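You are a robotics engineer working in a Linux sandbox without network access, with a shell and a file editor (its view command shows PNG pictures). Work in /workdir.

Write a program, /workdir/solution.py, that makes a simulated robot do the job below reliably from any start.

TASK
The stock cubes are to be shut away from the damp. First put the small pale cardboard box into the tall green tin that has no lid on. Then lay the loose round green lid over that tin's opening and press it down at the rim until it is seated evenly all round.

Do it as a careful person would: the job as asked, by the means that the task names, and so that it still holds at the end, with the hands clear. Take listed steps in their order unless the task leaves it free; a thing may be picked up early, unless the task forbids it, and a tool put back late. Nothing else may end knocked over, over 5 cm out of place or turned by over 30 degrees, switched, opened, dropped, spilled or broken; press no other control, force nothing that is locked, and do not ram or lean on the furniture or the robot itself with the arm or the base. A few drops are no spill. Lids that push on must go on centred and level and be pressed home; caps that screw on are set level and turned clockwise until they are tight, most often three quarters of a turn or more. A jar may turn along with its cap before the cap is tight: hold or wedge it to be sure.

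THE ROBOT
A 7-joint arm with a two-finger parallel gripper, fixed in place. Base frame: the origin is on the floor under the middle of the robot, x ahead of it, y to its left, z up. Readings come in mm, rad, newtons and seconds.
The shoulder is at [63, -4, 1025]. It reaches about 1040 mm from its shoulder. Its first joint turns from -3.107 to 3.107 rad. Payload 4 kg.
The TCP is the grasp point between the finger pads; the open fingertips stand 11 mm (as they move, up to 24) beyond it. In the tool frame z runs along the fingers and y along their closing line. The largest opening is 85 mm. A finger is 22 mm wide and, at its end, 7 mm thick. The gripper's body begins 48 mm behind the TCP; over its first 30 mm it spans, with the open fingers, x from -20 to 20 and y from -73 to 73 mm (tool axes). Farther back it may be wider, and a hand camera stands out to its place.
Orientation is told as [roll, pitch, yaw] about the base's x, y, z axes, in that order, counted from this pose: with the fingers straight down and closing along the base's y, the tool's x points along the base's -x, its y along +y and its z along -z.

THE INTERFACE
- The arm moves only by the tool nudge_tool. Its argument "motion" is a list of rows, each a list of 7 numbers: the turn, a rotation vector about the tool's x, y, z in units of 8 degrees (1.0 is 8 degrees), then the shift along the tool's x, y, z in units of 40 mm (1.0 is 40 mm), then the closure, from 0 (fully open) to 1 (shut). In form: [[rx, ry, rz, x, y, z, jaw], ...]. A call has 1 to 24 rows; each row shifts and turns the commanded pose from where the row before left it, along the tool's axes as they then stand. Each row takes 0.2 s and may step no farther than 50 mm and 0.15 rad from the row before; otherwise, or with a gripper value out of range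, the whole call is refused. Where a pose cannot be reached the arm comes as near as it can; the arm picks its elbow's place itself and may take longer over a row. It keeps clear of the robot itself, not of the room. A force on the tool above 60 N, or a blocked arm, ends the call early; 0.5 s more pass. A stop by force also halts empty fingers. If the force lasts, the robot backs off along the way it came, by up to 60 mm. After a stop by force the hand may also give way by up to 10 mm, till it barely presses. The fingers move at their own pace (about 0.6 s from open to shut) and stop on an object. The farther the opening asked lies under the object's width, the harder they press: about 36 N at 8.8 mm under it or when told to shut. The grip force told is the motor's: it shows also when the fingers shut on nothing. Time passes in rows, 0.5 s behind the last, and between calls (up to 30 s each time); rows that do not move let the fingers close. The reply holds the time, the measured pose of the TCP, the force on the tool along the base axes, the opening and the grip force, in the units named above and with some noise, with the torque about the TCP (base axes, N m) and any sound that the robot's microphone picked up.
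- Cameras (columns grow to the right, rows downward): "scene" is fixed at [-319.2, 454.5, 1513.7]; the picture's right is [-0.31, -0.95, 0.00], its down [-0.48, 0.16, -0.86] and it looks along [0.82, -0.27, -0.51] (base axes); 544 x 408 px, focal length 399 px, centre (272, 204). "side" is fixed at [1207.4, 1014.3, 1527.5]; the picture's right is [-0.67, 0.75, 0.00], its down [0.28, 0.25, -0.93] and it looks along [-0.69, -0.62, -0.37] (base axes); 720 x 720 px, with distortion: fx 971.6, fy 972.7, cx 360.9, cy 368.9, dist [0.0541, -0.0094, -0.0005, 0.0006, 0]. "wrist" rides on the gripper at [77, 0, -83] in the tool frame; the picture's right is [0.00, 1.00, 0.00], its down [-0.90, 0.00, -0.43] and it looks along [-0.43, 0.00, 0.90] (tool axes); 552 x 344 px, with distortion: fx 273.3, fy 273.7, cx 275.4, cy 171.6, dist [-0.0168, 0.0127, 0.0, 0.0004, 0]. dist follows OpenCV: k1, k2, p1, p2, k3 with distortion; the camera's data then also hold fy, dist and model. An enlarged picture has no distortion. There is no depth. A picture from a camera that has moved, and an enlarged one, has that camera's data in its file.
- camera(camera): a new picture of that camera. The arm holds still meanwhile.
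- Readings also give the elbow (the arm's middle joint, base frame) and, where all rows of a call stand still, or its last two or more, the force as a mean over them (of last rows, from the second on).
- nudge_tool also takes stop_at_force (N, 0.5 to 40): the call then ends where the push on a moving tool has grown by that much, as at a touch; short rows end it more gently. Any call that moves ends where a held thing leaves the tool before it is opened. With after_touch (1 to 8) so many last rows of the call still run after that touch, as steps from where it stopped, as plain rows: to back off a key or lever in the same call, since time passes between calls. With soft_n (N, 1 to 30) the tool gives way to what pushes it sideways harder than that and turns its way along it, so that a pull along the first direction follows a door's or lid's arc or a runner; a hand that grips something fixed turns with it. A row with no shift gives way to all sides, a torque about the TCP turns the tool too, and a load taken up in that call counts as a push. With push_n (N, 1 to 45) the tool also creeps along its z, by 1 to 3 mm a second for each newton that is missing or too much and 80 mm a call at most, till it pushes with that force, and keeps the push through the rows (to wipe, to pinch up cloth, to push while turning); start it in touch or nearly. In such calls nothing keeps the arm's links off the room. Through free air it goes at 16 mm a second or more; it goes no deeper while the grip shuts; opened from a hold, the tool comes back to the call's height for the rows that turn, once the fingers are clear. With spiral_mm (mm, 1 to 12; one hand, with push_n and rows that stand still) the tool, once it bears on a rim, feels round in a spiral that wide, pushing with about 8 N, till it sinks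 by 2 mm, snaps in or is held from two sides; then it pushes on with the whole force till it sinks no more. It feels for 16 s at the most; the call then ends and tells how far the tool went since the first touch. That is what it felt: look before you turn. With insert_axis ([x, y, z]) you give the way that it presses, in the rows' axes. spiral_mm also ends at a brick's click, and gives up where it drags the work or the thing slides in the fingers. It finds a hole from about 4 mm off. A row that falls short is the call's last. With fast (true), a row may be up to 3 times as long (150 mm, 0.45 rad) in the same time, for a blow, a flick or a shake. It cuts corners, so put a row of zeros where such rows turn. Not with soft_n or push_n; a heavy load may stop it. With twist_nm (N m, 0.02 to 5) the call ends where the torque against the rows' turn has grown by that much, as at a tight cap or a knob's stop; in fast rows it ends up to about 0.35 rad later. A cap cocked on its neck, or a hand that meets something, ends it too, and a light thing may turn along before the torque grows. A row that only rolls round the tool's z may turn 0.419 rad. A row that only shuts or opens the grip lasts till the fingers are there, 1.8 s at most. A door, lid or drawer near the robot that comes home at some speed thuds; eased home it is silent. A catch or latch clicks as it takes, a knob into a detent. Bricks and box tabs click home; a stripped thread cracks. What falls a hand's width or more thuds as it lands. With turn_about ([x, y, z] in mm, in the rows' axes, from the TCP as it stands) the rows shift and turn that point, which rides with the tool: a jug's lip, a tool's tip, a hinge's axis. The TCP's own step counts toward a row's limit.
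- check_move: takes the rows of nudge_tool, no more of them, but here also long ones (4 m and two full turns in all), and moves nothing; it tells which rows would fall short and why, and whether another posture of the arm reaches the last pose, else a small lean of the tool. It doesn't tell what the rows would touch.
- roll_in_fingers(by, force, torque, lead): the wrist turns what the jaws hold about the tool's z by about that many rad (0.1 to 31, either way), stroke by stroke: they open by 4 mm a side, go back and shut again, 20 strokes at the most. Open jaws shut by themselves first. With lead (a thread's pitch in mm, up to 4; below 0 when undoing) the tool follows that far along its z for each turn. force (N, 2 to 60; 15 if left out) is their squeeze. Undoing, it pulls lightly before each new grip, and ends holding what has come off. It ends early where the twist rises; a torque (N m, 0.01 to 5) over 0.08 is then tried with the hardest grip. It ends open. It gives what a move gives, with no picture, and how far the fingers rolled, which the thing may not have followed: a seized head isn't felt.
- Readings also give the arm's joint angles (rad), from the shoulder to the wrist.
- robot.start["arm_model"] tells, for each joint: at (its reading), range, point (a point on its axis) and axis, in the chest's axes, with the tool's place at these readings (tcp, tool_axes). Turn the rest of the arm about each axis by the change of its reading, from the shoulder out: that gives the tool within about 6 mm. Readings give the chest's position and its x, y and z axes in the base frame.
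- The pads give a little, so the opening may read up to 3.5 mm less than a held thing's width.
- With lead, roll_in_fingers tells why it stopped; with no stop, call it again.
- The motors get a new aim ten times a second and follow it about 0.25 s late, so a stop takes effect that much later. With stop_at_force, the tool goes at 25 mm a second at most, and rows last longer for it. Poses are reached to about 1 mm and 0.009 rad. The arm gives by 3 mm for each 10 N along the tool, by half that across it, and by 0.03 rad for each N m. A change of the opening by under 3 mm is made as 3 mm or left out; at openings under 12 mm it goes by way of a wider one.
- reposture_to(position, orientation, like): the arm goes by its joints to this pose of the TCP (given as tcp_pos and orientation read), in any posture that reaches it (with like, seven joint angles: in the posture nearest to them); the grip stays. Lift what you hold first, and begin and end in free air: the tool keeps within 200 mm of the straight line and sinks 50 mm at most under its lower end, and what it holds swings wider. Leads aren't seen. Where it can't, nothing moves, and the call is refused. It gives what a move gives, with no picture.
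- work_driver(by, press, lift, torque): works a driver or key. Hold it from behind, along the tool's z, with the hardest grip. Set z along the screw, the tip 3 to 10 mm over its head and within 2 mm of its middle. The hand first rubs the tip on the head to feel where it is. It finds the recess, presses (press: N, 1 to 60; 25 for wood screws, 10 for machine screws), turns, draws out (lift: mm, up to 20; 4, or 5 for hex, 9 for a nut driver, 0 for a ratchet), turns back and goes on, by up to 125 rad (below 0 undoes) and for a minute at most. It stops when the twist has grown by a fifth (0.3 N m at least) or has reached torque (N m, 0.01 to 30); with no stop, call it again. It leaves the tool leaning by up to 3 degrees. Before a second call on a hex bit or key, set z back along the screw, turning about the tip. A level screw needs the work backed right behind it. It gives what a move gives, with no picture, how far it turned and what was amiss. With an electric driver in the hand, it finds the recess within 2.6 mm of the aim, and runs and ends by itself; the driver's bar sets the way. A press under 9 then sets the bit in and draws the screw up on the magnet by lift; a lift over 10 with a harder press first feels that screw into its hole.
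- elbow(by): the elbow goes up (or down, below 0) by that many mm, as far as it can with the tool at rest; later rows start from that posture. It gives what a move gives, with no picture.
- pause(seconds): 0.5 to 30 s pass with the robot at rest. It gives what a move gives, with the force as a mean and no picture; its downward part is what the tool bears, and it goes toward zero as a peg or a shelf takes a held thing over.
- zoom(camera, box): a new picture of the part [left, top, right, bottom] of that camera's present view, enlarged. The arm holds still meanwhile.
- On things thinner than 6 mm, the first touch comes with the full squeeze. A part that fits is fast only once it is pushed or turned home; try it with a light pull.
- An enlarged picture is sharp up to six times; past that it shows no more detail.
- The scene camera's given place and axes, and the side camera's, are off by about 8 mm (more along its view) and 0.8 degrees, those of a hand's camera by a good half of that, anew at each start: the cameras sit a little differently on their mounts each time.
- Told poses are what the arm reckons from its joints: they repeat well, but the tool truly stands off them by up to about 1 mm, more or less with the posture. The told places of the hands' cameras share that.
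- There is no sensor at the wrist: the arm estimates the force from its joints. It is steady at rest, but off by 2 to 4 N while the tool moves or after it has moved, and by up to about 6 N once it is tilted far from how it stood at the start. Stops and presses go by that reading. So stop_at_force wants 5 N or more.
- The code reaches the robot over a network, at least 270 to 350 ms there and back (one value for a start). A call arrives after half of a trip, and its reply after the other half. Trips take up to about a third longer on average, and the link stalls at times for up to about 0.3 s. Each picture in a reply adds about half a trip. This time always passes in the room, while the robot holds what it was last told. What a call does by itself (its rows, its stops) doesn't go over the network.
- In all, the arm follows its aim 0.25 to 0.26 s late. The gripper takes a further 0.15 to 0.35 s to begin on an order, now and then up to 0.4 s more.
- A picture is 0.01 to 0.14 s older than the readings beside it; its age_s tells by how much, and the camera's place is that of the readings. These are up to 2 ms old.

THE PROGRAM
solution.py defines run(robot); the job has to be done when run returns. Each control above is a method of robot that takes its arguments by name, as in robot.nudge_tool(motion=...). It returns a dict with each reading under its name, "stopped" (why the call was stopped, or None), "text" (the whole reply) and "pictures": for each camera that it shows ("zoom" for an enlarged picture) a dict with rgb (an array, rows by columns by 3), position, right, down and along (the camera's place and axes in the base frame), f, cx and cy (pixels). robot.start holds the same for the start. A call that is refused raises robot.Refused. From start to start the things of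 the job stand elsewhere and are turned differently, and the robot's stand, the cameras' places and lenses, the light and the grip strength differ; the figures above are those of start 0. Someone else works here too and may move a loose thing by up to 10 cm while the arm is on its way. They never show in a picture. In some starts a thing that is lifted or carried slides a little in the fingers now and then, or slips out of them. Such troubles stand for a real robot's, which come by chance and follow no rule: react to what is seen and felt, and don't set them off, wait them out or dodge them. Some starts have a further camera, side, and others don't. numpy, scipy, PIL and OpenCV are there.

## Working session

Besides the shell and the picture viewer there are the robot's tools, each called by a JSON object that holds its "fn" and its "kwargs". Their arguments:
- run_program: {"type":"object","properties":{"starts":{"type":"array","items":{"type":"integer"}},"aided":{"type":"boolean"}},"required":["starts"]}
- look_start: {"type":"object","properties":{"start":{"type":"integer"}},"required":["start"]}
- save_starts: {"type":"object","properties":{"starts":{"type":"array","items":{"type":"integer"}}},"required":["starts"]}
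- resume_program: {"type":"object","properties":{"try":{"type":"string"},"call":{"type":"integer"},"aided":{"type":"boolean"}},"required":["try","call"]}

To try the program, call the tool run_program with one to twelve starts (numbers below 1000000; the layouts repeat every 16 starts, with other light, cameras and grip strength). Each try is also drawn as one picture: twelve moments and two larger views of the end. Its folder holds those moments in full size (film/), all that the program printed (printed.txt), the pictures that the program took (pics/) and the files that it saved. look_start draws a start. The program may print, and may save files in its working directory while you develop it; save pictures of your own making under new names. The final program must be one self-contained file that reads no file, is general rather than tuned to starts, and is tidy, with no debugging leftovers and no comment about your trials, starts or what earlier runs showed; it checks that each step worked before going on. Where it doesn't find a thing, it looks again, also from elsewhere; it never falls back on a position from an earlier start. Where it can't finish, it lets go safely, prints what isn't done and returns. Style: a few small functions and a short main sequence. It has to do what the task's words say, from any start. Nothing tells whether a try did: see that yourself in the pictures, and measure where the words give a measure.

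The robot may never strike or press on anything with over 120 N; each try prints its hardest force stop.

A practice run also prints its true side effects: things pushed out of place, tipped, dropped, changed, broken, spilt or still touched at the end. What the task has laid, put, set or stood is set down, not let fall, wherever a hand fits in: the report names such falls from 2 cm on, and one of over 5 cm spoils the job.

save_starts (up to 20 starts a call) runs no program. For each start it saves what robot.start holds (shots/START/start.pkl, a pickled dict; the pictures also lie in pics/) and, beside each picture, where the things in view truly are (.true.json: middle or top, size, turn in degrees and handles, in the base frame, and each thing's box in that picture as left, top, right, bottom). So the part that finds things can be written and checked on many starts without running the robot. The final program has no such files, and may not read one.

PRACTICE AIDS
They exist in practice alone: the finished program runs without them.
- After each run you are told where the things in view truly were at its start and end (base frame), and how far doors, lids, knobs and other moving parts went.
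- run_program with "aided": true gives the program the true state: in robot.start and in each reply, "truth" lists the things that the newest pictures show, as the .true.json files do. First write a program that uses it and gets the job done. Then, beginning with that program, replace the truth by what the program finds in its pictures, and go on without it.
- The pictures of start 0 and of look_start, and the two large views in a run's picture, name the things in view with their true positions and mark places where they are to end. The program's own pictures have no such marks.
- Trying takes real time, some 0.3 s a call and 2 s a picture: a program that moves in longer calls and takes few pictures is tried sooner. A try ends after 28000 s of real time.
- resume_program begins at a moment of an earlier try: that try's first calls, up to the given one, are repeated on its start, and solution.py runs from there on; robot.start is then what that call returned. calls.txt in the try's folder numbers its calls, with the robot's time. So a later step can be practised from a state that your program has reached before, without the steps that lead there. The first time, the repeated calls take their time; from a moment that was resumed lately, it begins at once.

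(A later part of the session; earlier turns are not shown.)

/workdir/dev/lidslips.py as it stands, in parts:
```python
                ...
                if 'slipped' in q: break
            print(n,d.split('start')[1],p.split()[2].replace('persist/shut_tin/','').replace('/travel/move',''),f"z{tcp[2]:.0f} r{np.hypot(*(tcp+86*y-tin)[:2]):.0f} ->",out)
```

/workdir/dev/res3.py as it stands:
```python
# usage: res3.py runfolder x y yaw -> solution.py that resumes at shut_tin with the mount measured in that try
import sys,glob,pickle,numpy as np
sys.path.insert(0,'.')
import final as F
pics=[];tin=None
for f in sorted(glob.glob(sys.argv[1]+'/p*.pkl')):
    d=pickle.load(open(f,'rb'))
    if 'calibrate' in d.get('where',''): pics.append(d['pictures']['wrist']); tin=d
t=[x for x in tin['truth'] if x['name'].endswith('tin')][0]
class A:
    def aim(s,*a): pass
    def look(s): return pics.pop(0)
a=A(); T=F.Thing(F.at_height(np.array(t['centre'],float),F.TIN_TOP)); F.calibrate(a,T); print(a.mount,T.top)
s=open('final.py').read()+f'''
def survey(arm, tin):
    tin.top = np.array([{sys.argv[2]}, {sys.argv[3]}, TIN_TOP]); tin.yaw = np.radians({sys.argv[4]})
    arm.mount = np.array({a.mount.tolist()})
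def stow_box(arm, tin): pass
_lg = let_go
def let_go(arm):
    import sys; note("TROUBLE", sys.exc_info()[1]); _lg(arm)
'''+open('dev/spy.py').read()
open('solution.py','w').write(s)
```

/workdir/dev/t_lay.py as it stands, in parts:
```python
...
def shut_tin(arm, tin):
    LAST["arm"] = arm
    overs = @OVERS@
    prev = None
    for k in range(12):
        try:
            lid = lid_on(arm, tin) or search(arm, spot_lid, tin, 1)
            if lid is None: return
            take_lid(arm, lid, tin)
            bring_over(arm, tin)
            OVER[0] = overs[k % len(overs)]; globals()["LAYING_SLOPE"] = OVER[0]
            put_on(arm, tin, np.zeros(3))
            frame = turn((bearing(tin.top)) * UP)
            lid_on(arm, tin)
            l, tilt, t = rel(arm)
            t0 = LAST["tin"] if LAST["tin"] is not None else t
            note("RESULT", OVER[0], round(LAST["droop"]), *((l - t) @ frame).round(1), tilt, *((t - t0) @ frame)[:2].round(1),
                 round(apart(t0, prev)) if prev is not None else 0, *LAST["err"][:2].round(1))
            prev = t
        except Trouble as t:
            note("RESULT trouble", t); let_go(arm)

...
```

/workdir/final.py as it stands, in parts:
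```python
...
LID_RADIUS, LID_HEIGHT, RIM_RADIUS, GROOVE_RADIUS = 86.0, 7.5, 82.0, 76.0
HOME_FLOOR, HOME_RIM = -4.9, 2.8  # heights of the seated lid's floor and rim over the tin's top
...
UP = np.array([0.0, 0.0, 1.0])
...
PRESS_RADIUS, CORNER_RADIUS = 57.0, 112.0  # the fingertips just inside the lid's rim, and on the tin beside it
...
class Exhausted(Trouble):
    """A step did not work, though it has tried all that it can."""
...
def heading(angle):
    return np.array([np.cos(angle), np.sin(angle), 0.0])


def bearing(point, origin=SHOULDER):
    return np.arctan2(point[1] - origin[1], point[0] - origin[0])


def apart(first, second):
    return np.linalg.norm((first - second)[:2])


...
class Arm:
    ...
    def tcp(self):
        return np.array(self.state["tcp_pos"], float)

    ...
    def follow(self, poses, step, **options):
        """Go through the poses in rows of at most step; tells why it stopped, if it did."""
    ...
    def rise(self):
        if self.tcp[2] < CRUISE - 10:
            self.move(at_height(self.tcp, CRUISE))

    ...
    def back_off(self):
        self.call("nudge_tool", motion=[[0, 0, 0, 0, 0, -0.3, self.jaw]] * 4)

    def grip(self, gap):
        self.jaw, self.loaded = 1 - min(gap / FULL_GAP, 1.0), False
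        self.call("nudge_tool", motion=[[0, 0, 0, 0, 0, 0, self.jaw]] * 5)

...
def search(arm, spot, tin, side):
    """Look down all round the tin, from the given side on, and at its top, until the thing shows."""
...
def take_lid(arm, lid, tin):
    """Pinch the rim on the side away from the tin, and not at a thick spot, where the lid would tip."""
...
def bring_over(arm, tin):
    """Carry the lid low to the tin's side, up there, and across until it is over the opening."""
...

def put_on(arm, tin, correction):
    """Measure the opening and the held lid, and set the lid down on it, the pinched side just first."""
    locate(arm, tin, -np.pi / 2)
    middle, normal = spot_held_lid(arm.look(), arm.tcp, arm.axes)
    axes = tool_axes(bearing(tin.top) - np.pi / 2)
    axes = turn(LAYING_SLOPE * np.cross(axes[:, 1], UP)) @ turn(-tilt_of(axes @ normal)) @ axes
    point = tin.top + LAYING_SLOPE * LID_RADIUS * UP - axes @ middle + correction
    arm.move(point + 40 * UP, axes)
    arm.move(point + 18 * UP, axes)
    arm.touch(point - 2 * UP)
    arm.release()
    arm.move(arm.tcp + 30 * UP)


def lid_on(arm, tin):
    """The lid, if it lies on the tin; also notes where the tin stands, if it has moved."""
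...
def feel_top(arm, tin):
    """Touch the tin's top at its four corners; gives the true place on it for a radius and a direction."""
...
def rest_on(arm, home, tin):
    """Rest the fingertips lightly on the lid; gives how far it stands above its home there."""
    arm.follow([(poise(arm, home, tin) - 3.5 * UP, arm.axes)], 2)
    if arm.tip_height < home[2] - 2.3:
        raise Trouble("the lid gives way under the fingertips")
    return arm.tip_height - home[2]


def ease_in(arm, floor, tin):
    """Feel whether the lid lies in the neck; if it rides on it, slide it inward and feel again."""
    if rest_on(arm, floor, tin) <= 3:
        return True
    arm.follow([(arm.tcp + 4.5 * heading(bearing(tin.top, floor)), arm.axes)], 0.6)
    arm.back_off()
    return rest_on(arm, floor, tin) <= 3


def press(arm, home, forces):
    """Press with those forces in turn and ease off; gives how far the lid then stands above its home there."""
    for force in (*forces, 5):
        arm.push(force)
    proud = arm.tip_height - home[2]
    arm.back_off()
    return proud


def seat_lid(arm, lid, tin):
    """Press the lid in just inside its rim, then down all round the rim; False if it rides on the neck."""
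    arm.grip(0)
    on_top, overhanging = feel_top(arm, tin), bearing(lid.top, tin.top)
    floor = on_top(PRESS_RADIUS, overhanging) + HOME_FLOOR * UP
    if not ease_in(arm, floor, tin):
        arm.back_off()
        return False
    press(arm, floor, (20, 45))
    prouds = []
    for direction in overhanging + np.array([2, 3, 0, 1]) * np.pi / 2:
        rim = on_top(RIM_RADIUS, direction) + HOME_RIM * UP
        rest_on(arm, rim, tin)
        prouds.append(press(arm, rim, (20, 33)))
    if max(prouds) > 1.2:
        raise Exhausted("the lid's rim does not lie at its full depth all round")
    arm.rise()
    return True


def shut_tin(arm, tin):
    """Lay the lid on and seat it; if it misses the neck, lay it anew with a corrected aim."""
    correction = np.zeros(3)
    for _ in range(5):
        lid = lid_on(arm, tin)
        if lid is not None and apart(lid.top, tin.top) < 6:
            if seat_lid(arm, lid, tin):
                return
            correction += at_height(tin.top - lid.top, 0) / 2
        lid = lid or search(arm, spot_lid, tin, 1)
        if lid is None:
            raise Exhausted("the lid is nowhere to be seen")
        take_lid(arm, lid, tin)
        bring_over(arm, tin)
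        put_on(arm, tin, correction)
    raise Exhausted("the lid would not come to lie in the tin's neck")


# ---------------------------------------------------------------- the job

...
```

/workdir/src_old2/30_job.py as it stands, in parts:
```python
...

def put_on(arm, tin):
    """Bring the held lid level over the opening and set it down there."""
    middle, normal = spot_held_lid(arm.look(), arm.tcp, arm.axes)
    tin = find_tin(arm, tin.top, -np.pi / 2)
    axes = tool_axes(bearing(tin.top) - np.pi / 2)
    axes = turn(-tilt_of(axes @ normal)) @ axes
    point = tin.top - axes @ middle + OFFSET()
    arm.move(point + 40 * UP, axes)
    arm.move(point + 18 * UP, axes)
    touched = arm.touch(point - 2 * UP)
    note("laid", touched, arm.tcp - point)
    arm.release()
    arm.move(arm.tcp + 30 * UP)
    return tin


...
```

View /workdir/runs/114_start5160/film.png

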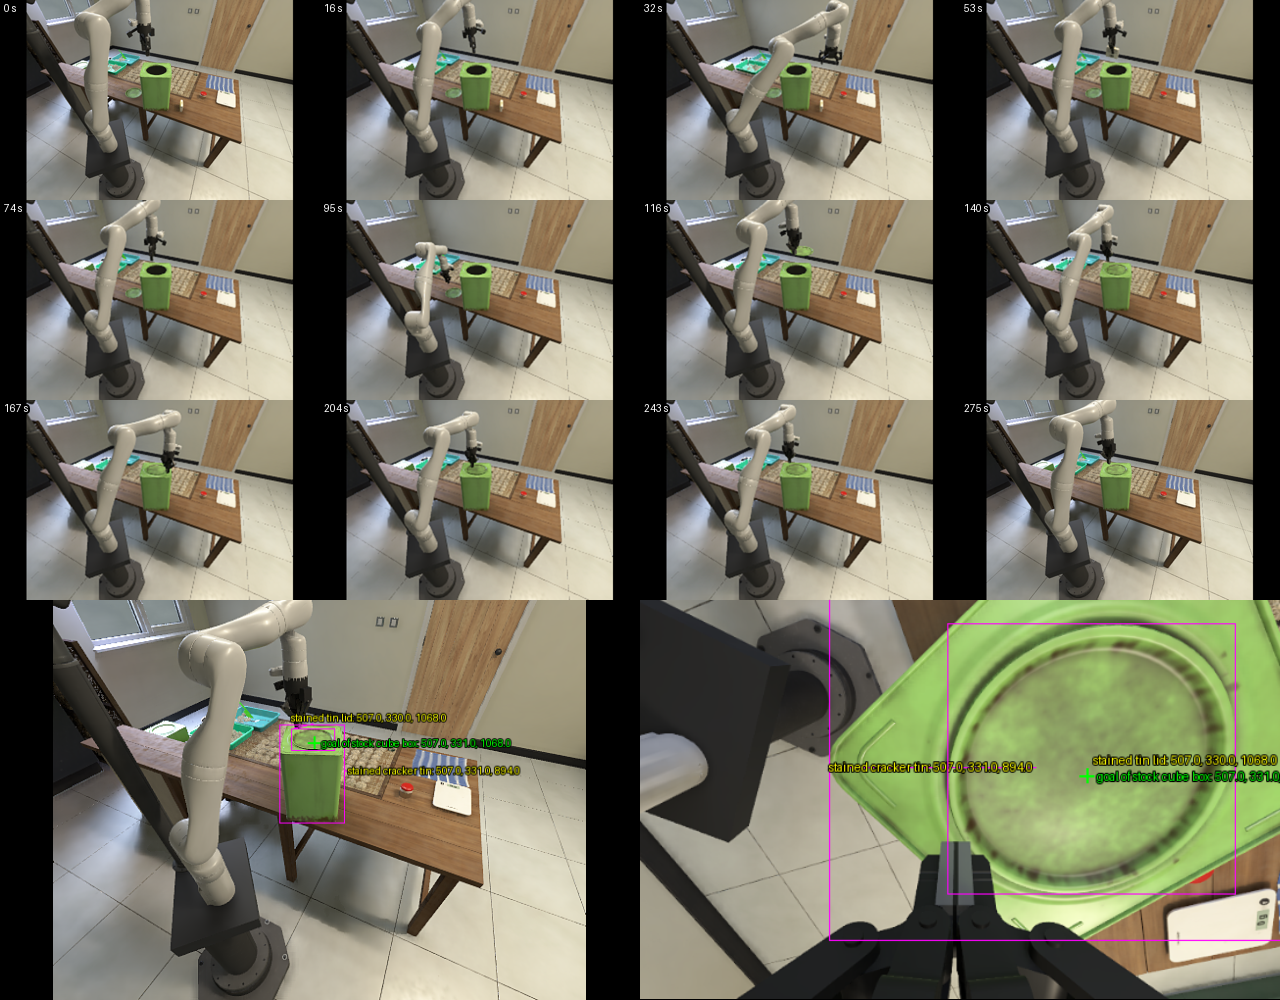

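```bash
cd /workdir; cat > dev/seatstats.py <<'E'
import sys,glob,re,numpy as np
sys.path.insert(0,'/workdir')
import final as F
from scipy.spatial.transform import Rotation
np.set_printoptions(suppress=True,precision=1,linewidth=200,floatmode='fixed',sign=' ')
def tip(l):
    m=re.search(r"\} (\[[^]]*\]) (\[[^]]*\]) F (\[[^]]*\])",l); tcp=np.array(eval(m.group(1))); ax=Rotation.from_euler('xyz',eval(m.group(2))).as_matrix()@F.FINGERS_DOWN
    p=tcp+F.FINGERTIP*ax[:,2]; p[2]=tcp[2]+F.FINGERTIP*ax[2,2]-np.abs(ax[2,:2])@F.TIP_HALF_SIZE; return p
rows=[]
for n in sys.argv[1:]:
  for d in sorted(glob.glob(f'runs/{n}_start*')):
    try: L=open(d+'/log.txt').read().split('\n')
    except OSError: continue
    C=[];S=[];out=[]
    for l in L:
        w=l.split()
        if len(w)<4: continue
        if w[2].endswith('feel_top/push'):
            if len(C)==4: out.append((C,S)); C=[];S=[]
            C.append(tip(l))
        elif w[2].endswith('/rest_on'): S.append(('r',tip(l)))
        elif w[2].endswith('press/push') and "'push_n': 5," in l: S.append(('p',tip(l)))
    if len(C)==4: out.append((C,S))
    for C,S in out:
        C=np.array(C); mid=C.mean(0); k=np.linalg.lstsq(np.c_[C[:,:2]-mid[:2],np.ones(4)],C[:,2],rcond=None)[0]
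        v=[(t,p[2]-np.r_[p[:2]-mid[:2],1]@k-(F.HOME_RIM if F.apart(p,mid)>70 else F.HOME_FLOOR),F.apart(p,mid)) for t,p in S]
        print(d[5:].ljust(14),' '.join(f"{'|' if t=='r' else '>'}{'' if r>70 else 'f' if r>30 else 'm'}{x:4.1f}" for t,x,r in v))
E
python3 dev/seatstats.py 109 110 114 107; ls -d runs/9*_start* | cut -d_ -f1 | sort | uniq -c | tr '\n' ' '
```

```text
109_start3130  |f 1.3 >f 0.1 | 0.1 > 0.1 |-0.1 >-0.1 |-0.1 >-0.1 |-0.1 >-0.1
109_start4135  |f 1.5 >f 0.1 |-0.4 >-0.4 |-0.2 >-0.3 |-0.1 >-0.1 |-0.2 >-0.2
109_start4136  |f 1.7 >f 0.5 | 0.2 > 0.2 |-0.1 >-0.1 |-0.1 > 0.1 |-0.0 >-0.2
109_start4137  |f 0.8 >f-1.4 |-0.0 >-0.0 |-0.2 >-0.0 |-0.8 >-0.9 |-0.6 >-0.4
109_start4139  |f 5.5
109_start4139  |f 0.5 >f-0.8 |-0.0 >-0.3 | 0.3 > 0.5 |-0.3 >-0.8 |-0.0 > 0.0
109_start4140  |f 1.3 >f-0.1 |-0.3 >-0.3 |-0.3 >-0.3 |-0.1 >-0.1 | 0.0 >-0.0
109_start4141  |f 1.3 >f-0.0 |-0.2 >-0.1 |-0.1 >-0.1 |-0.1 >-0.0 |-0.2 >-0.2
109_start4142  |f 1.3 >f 0.2 |-0.2 >-0.1 | 0.0 > 0.1 | 0.2 > 0.2 |-0.1 >-0.1
109_start4143  |f 2.1 >f 0.3 |-0.1 >-0.1 |-0.1 >-0.0 | 0.2 > 0.3 | 0.1 > 0.1
109_start4144  |f 1.6 >f 0.2 |-0.3 >-0.3 |-0.1 > 0.2 | 0.1 >-0.1 | 0.6 > 0.4
109_start4145  |f 2.0 >f 0.2 |-0.1 >-0.0 |-0.1 >-0.2 | 0.2 > 0.2 | 0.2 > 0.3
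110_start4146  |f 4.4
110_start4146  |f 4.8
110_start4146  |f 4.3
110_start4146  |f 1.4 >f 0.2 |-0.0 > 0.1 |-0.2 >-0.2 | 0.1 > 0.2 |-0.1 > 0.1
110_start4147  |f 1.5 >f 0.1 |-0.1 > 0.0 |-0.2 >-0.1 |-0.0 >-0.1 |-0.1 >-0.1
110_start4148  |f 1.4 >f 0.2 |-0.1 >-0.1 |-0.1 >-0.0 |-0.1 >-0.1 |-0.1 >-0.1
110_start4149  |f 4.0
110_start4149  |f 0.5 >f 0.0 |-0.3 >-0.3 |-0.0 > 0.0 |-0.3 >-0.2 |-0.3 >-0.3
110_start4150  |f 1.5 >f 0.1 | 0.0 > 0.0 |-0.1 >-0.1 |-0.0 >-0.0 | 0.1 > 0.1
110_start4151  |f 0.8 >f 0.0 |-0.1 >-0.1 |-0.3 >-0.3 | 0.1 > 0.0 |-0.1 >-0.1
110_start4152  |f 2.1 >f 0.2 | 0.0 > 0.1 | 0.2 > 0.2 |-0.2 >-0.1 |-0.1 >-0.1
110_start4153  |f 3.8
110_start4153  |f 0.5 >f-1.2 | 0.0 >-0.1 | 0.2 > 0.2 |-0.4 >-0.7 |-0.2 > 0.2
110_start4154  |f 1.6 >f 0.1 |-0.2 >-0.1 | 0.1 > 0.2 |-0.4 >-0.4 |-0.2 >-0.2
110_start4155  |f 1.0 >f-1.1 |-0.4 >-0.3 | 0.3 >-0.0 |-0.8 >-0.6 |-0.3 >-0.3
110_start4156  |f 1.6 >f 0.0 |-0.2 >-0.2 |-0.3 >-0.3 |-0.0 >-0.0 |-0.1 >-0.1
110_start4157  |f 4.8
110_start4157  |f 1.6 >f-0.0 |-0.1 >-0.2 |-0.0 >-0.1 |-0.1 > 0.1 | 0.1 > 0.1
114_start3128  |f 1.9 >f 0.3 |-0.2 >-0.1 |-0.2 >-0.1 |-0.2 >-0.3 | 0.3 > 0.3
114_start4139  |f 1.2 >f-0.9 | 0.1 > 0.2 | 0.5 > 0.4 |-0.4 >-1.1 |-0.3 >-0.2
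114_start4146  |f 0.9 >f 0.2 |-0.1 >-0.0 |-0.1 > 0.0 |-0.3 >-0.2 |-0.0 >-0.0
114_start4149  |f 4.0 |f 1.4 >f-0.2 |-0.2 >-0.2 |-0.3 >-0.4 |-0.1 >-0.1 |-0.1 >-0.1
114_start4153  |f 4.6 |f 1.8 >f 0.5 |-0.0 > 0.0 | 0.0 >-0.3 | 0.3 > 0.3 | 0.0 > 0.0
114_start4157  |f 4.8 |f 5.2
114_start4157  |f 4.3 |f 4.5
114_start4157  |f 1.8 >f-0.2 | 0.1 > 0.1 |-0.1 > 0.1 |-0.0 >-0.0 | 0.1 > 0.2
114_start5158  |f 1.2 >f-0.0 | 0.1 > 0.1 |-0.1 >-0.1 |-0.1 >-0.1 | 0.2 > 0.2
114_start5159  |f 0.7 >f-0.0 |-0.0 >-0.0 | 0.0 > 0.0 |-0.2 >-0.3 |-0.0 >-0.0
114_start5160  |f 1.5 >f 1.4 | 0.1 >-2.6 | 0.3 >-0.1 | 4.1 >-1.0 | 1.2 > 0.3
114_start5161  |f 1.0 >f-1.1 |-0.0 >-0.0 | 0.4 > 0.3 |-0.6 >-1.1 |-0.5 >-0.5
114_start5162  |f 1.7 >f 0.0 |-0.4 >-0.3 |-0.1 >-0.1 |-0.1 >-0.1 |-0.0 >-0.0
114_start5163  |f 0.8 >f-1.3 |-0.4 > 0.0 | 0.0 > 0.2 |-1.4 >-1.5 |-0.4 >-0.4
107_start2121  |f 0.6 >f-0.4 | 0.1 >-0.1 |-0.1 >-0.1 |-0.9 >-1.0 |-0.5 >-0.2ls: cannot access 'runs/9*_start*': No such file or directory
```

```bash
cd /workdir; grep -E "lid_on/look_down/look|#|ease_in|60 N|above" runs/114_start4157/log.txt | grep -v poise | sed 's/persist\/shut_tin\///; s/ J \[[^]]*\] / /; s/(.box.[^)]*), //' | cut -c1-220; grep -n "stopped" runs/114_start4157/log.txt | grep -v "changed by\|held thing" | cut -c1-320
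python3 - <<'E'
s=open('final.py').read()
a=s[s.index("def ease_in("):s.index("def press(")]
b='''def ease_in(arm, floors, tin):
    """Feel all round whether the lid lies in the neck; where it rides on it, slide it inward and feel again."""
    for _ in range(3):
        riding = next((floor for floor in floors if rest_on(arm, floor, tin) > 2.8), None)
        if riding is None:
            return True
        arm.follow([(arm.tcp + 4.5 * heading(bearing(tin.top, riding)), arm.axes)], 0.6)
        arm.back_off()
    return False


'''
s=s.replace(a,b)
a=s[s.index("def seat_lid("):s.index("# ---------------------------------------------------------------- the job")]
b='''def seat_lid(arm, lid, tin):
    """Press the lid in just inside its rim, then down all round the rim; False if it keeps riding on the neck."""
    arm.grip(0)
    on_top, directions = feel_top(arm, tin), bearing(lid.top, tin.top) + np.arange(4) * np.pi / 2
    floors = [on_top(PRESS_RADIUS, direction) + HOME_FLOOR * UP for direction in directions]
    if not ease_in(arm, floors, tin):
        return False
    press(arm, floors[-1], (20, 45))
    for direction in directions:
        rim = on_top(RIM_RADIUS, direction) + HOME_RIM * UP
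        proud = rest_on(arm, rim, tin)
        give = proud - press(arm, rim, (20, 33))
        if max(proud, give) > 1.2:
            raise Exhausted("the lid's rim does not lie firmly at its full depth all round")
    arm.rise()
    return True


def shut_tin(arm, tin):
    """Lay the lid on and seat it; if it misses the neck, lay it anew."""
    for _ in range(5):
        lid = lid_on(arm, tin)
        if lid is not None and apart(lid.top, tin.top) < 6:
            if seat_lid(arm, lid, tin):
                return
            lid = lid_on(arm, tin)
        lid = lid or search(arm, spot_lid, tin, 1)
        if lid is None:
            raise Exhausted("the lid is nowhere to be seen")
        take_lid(arm, lid, tin)
        bring_over(arm, tin)
        put_on(arm, tin)
    raise Exhausted("the lid would not come to lie in the tin's neck")


'''
s=s.replace(a,b)
s=s.replace("def put_on(arm, tin, correction):","def put_on(arm, tin):").replace(" - axes @ middle + correction"," - axes @ middle")
assert 'correction' not in s
open('final.py','w').write(s)
E
awk 'length>120{print FILENAME": "FNR}' final.py; sed -i 's/put_on(arm, tin, np.zeros(3))/put_on(arm, tin)/' dev/t_lay.py
python3 dev/res3.py runs/114_start5160 507 330 -22
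```

```text
42 lid_on/look_down/look camera {'camera': 'wrist'}  [('tin', [507.0, 244.0, 894.0], -54.0, 0)]
   # TROUBLE the load slipped out of the fingers
59 lid_on/look_down/look camera {'camera': 'wrist'}  [('tin', [507.0, 244.0, 894.0], -54.0, 0)]
   # TROUBLE the load slipped out of the fingers
78 lid_on/look_down/look camera {'camera': 'wrist'}  [('tin', [507.0, 244.0, 894.0], -54.0, 0)]
   # TROUBLE the load slipped out of the fingers
97 lid_on/look_down/look camera {'camera': 'wrist'}  [('tin', [507.0, 244.0, 894.0], -54.0, 0)]
   # TROUBLE the load slipped out of the fingers
127 lid_on/look_down/look camera {'camera': 'wrist'}  [('tin', [508.0, 244.0, 894.0], -54.0, 0), ('lid', [505.0, 241.0, 1069.0], -76.0, 3)]
153 353.9 seat_lid/seat_lid/ease_in/rest_on nudge {'motion': 10} [489.7, 189.0, 1091.6] [-0.009, 0.003, 2.824] F [-0.1, -1.0, 15.4] gap 0.0 11.9  
154 356.4 seat_lid/seat_lid/ease_in nudge {'motion': 8} [490.5, 190.7, 1091.6] [-0.004, 0.004, 2.822] F [-2.3, -5.0, 15.0] gap 0.0 12.2  
155 358.1 seat_lid/seat_lid/ease_in/back_off nudge {'motion': 4} [490.6, 193.6, 1131.2] [-0.003, 0.002, 2.824] F [-0.3, 0.4, -1.7] gap 0.0 18.0  
159 364.2 seat_lid/seat_lid/ease_in/rest_on nudge {'motion': 10} [490.5, 189.1, 1091.9] [-0.005, 0.0, 2.819] F [-0.8, -1.2, 12.2] gap 0.0 12.4  
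   # COCKED
182 lid_on/look_down/look camera {'camera': 'wrist'}  [('tin', [506.0, 238.0, 894.0], -55.0, 0), ('lid', [508.0, 241.0, 1069.0], -107.0, 2)]
209 477.2 seat_lid/seat_lid/ease_in/rest_on nudge {'motion': 10} [547.3, 277.2, 1090.9] [-0.009, 0.0, 2.358] F [-0.5, 0.4, 12.8] gap 0.0 12.6  
210 479.6 seat_lid/seat_lid/ease_in nudge {'motion': 8} [546.0, 276.1, 1090.9] [-0.016, 0.0, 2.36] F [3.4, 3.8, 12.0] gap 0.0 11.9  
211 481.3 seat_lid/seat_lid/ease_in/back_off nudge {'motion': 4} [543.9, 274.1, 1130.0] [0.001, -0.004, 2.358] F [-0.1, 0.4, -1.3] gap 0.0 13.8  
215 487.4 seat_lid/seat_lid/ease_in/rest_on nudge {'motion': 10} [547.8, 277.9, 1091.1] [-0.009, 0.005, 2.358] F [0.6, -0.2, 12.5] gap 0.0 12.1  
   # COCKED
   # TROUBLE the load slipped out of the fingers
239 lid_on/look_down/look camera {'camera': 'wrist'}  [('tin', [511.0, 239.0, 894.0], -56.0, 0), ('lid', [506.0, 236.0, 1069.0], 76.0, 4)]
259 lid_on/look_down/look camera {'camera': 'wrist'}  [('tin', [512.0, 239.0, 894.0], -56.0, 0), ('lid', [512.0, 239.0, 1068.0], 71.0, 0)]
286 644.1 seat_lid/seat_lid/ease_in/rest_on nudge {'motion': 10} [513.7, 295.7, 1088.4] [-0.005, 0.005, -3.136] F [0.3, 0.0, 8.5] gap 0.0 12.5  
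288 648.2 seat_lid/seat_lid/press/push nudge {'motion': 8, 'push_n': 45, 'insert_axis': [-0.009999833334166666, 0.01099922818368358, 0.9998895040516488]} [514.2, 295.7, 1086.8] [-0.019, 0.017, -3.136] F [0.8, 0.4, 2.7] g
295:288 648.2 persist/shut_tin/seat_lid/seat_lid/press/push nudge {'motion': 8, 'push_n': 45, 'insert_axis': [-0.009999833334166666, 0.01099922818368358, 0.9998895040516488]} [514.2, 295.7, 1086.8] [-0.019, 0.017, -3.136] F [0.8, 0.4, 2.7] gap 0.0 14.4 J [0.6, 0.6, 0.1, 1.0, -0.1, 1.6, -0.5] stopped in row 4: the force
[ 1.23879575 -0.76049524 -1.26127209  0.00464588  0.00373557  0.00145969] [ 508.24637918  330.72489691 1068.        ]
```

{"fn": "resume_program", "kwargs": {"try": "114_start5160", "call": 63, "aided": true}}

```text
start 5160: the program ran to its end; ended at 563 s after 206 calls; force stops 0; side effects: none; picture: runs/115_start5160/film.png
truly, at the start (base frame, mm): stock cube box middle [687.0, 169.0, 756.0], turned -117.0 degrees; stained cracker tin middle [507.0, 330.0, 894.0], turned -22.0 degrees
truly, at the end (base frame, mm): stock cube box middle [468.0, 353.0, 760.0], turned 145.0 degrees; stained cracker tin middle [507.0, 330.0, 894.0], turned -22.0 degrees; stained tin lid middle [507.0, 330.0, 1068.0], turned -128.0 degrees
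truly, parts that move: dial turns from 0 (shut) to 355 (open) degrees: 0 at the start, 0 to 0 on the way, 0 at the end
Not done: seat the lid on the tin (the lid's rim does not lie firmly at its full depth all round).
```

{"fn": "resume_program", "kwargs": {"try": "114_start5160", "call": 133, "aided": true}}

```text
start 5160: the program ran to its end; ended at 630 s after 168 calls; force stops 0; side effects: none; picture: runs/116_start5160/film.png
truly, at the start (base frame, mm): stock cube box middle [687.0, 169.0, 756.0], turned -117.0 degrees; stained cracker tin middle [507.0, 330.0, 894.0], turned -22.0 degrees
truly, at the end (base frame, mm): stained cracker tin middle [507.0, 334.0, 894.0], turned -21.0 degrees; stained tin lid middle [507.0, 334.0, 1066.0], turned -37.0 degrees
The box is in the tin, and the lid is seated all round.
```

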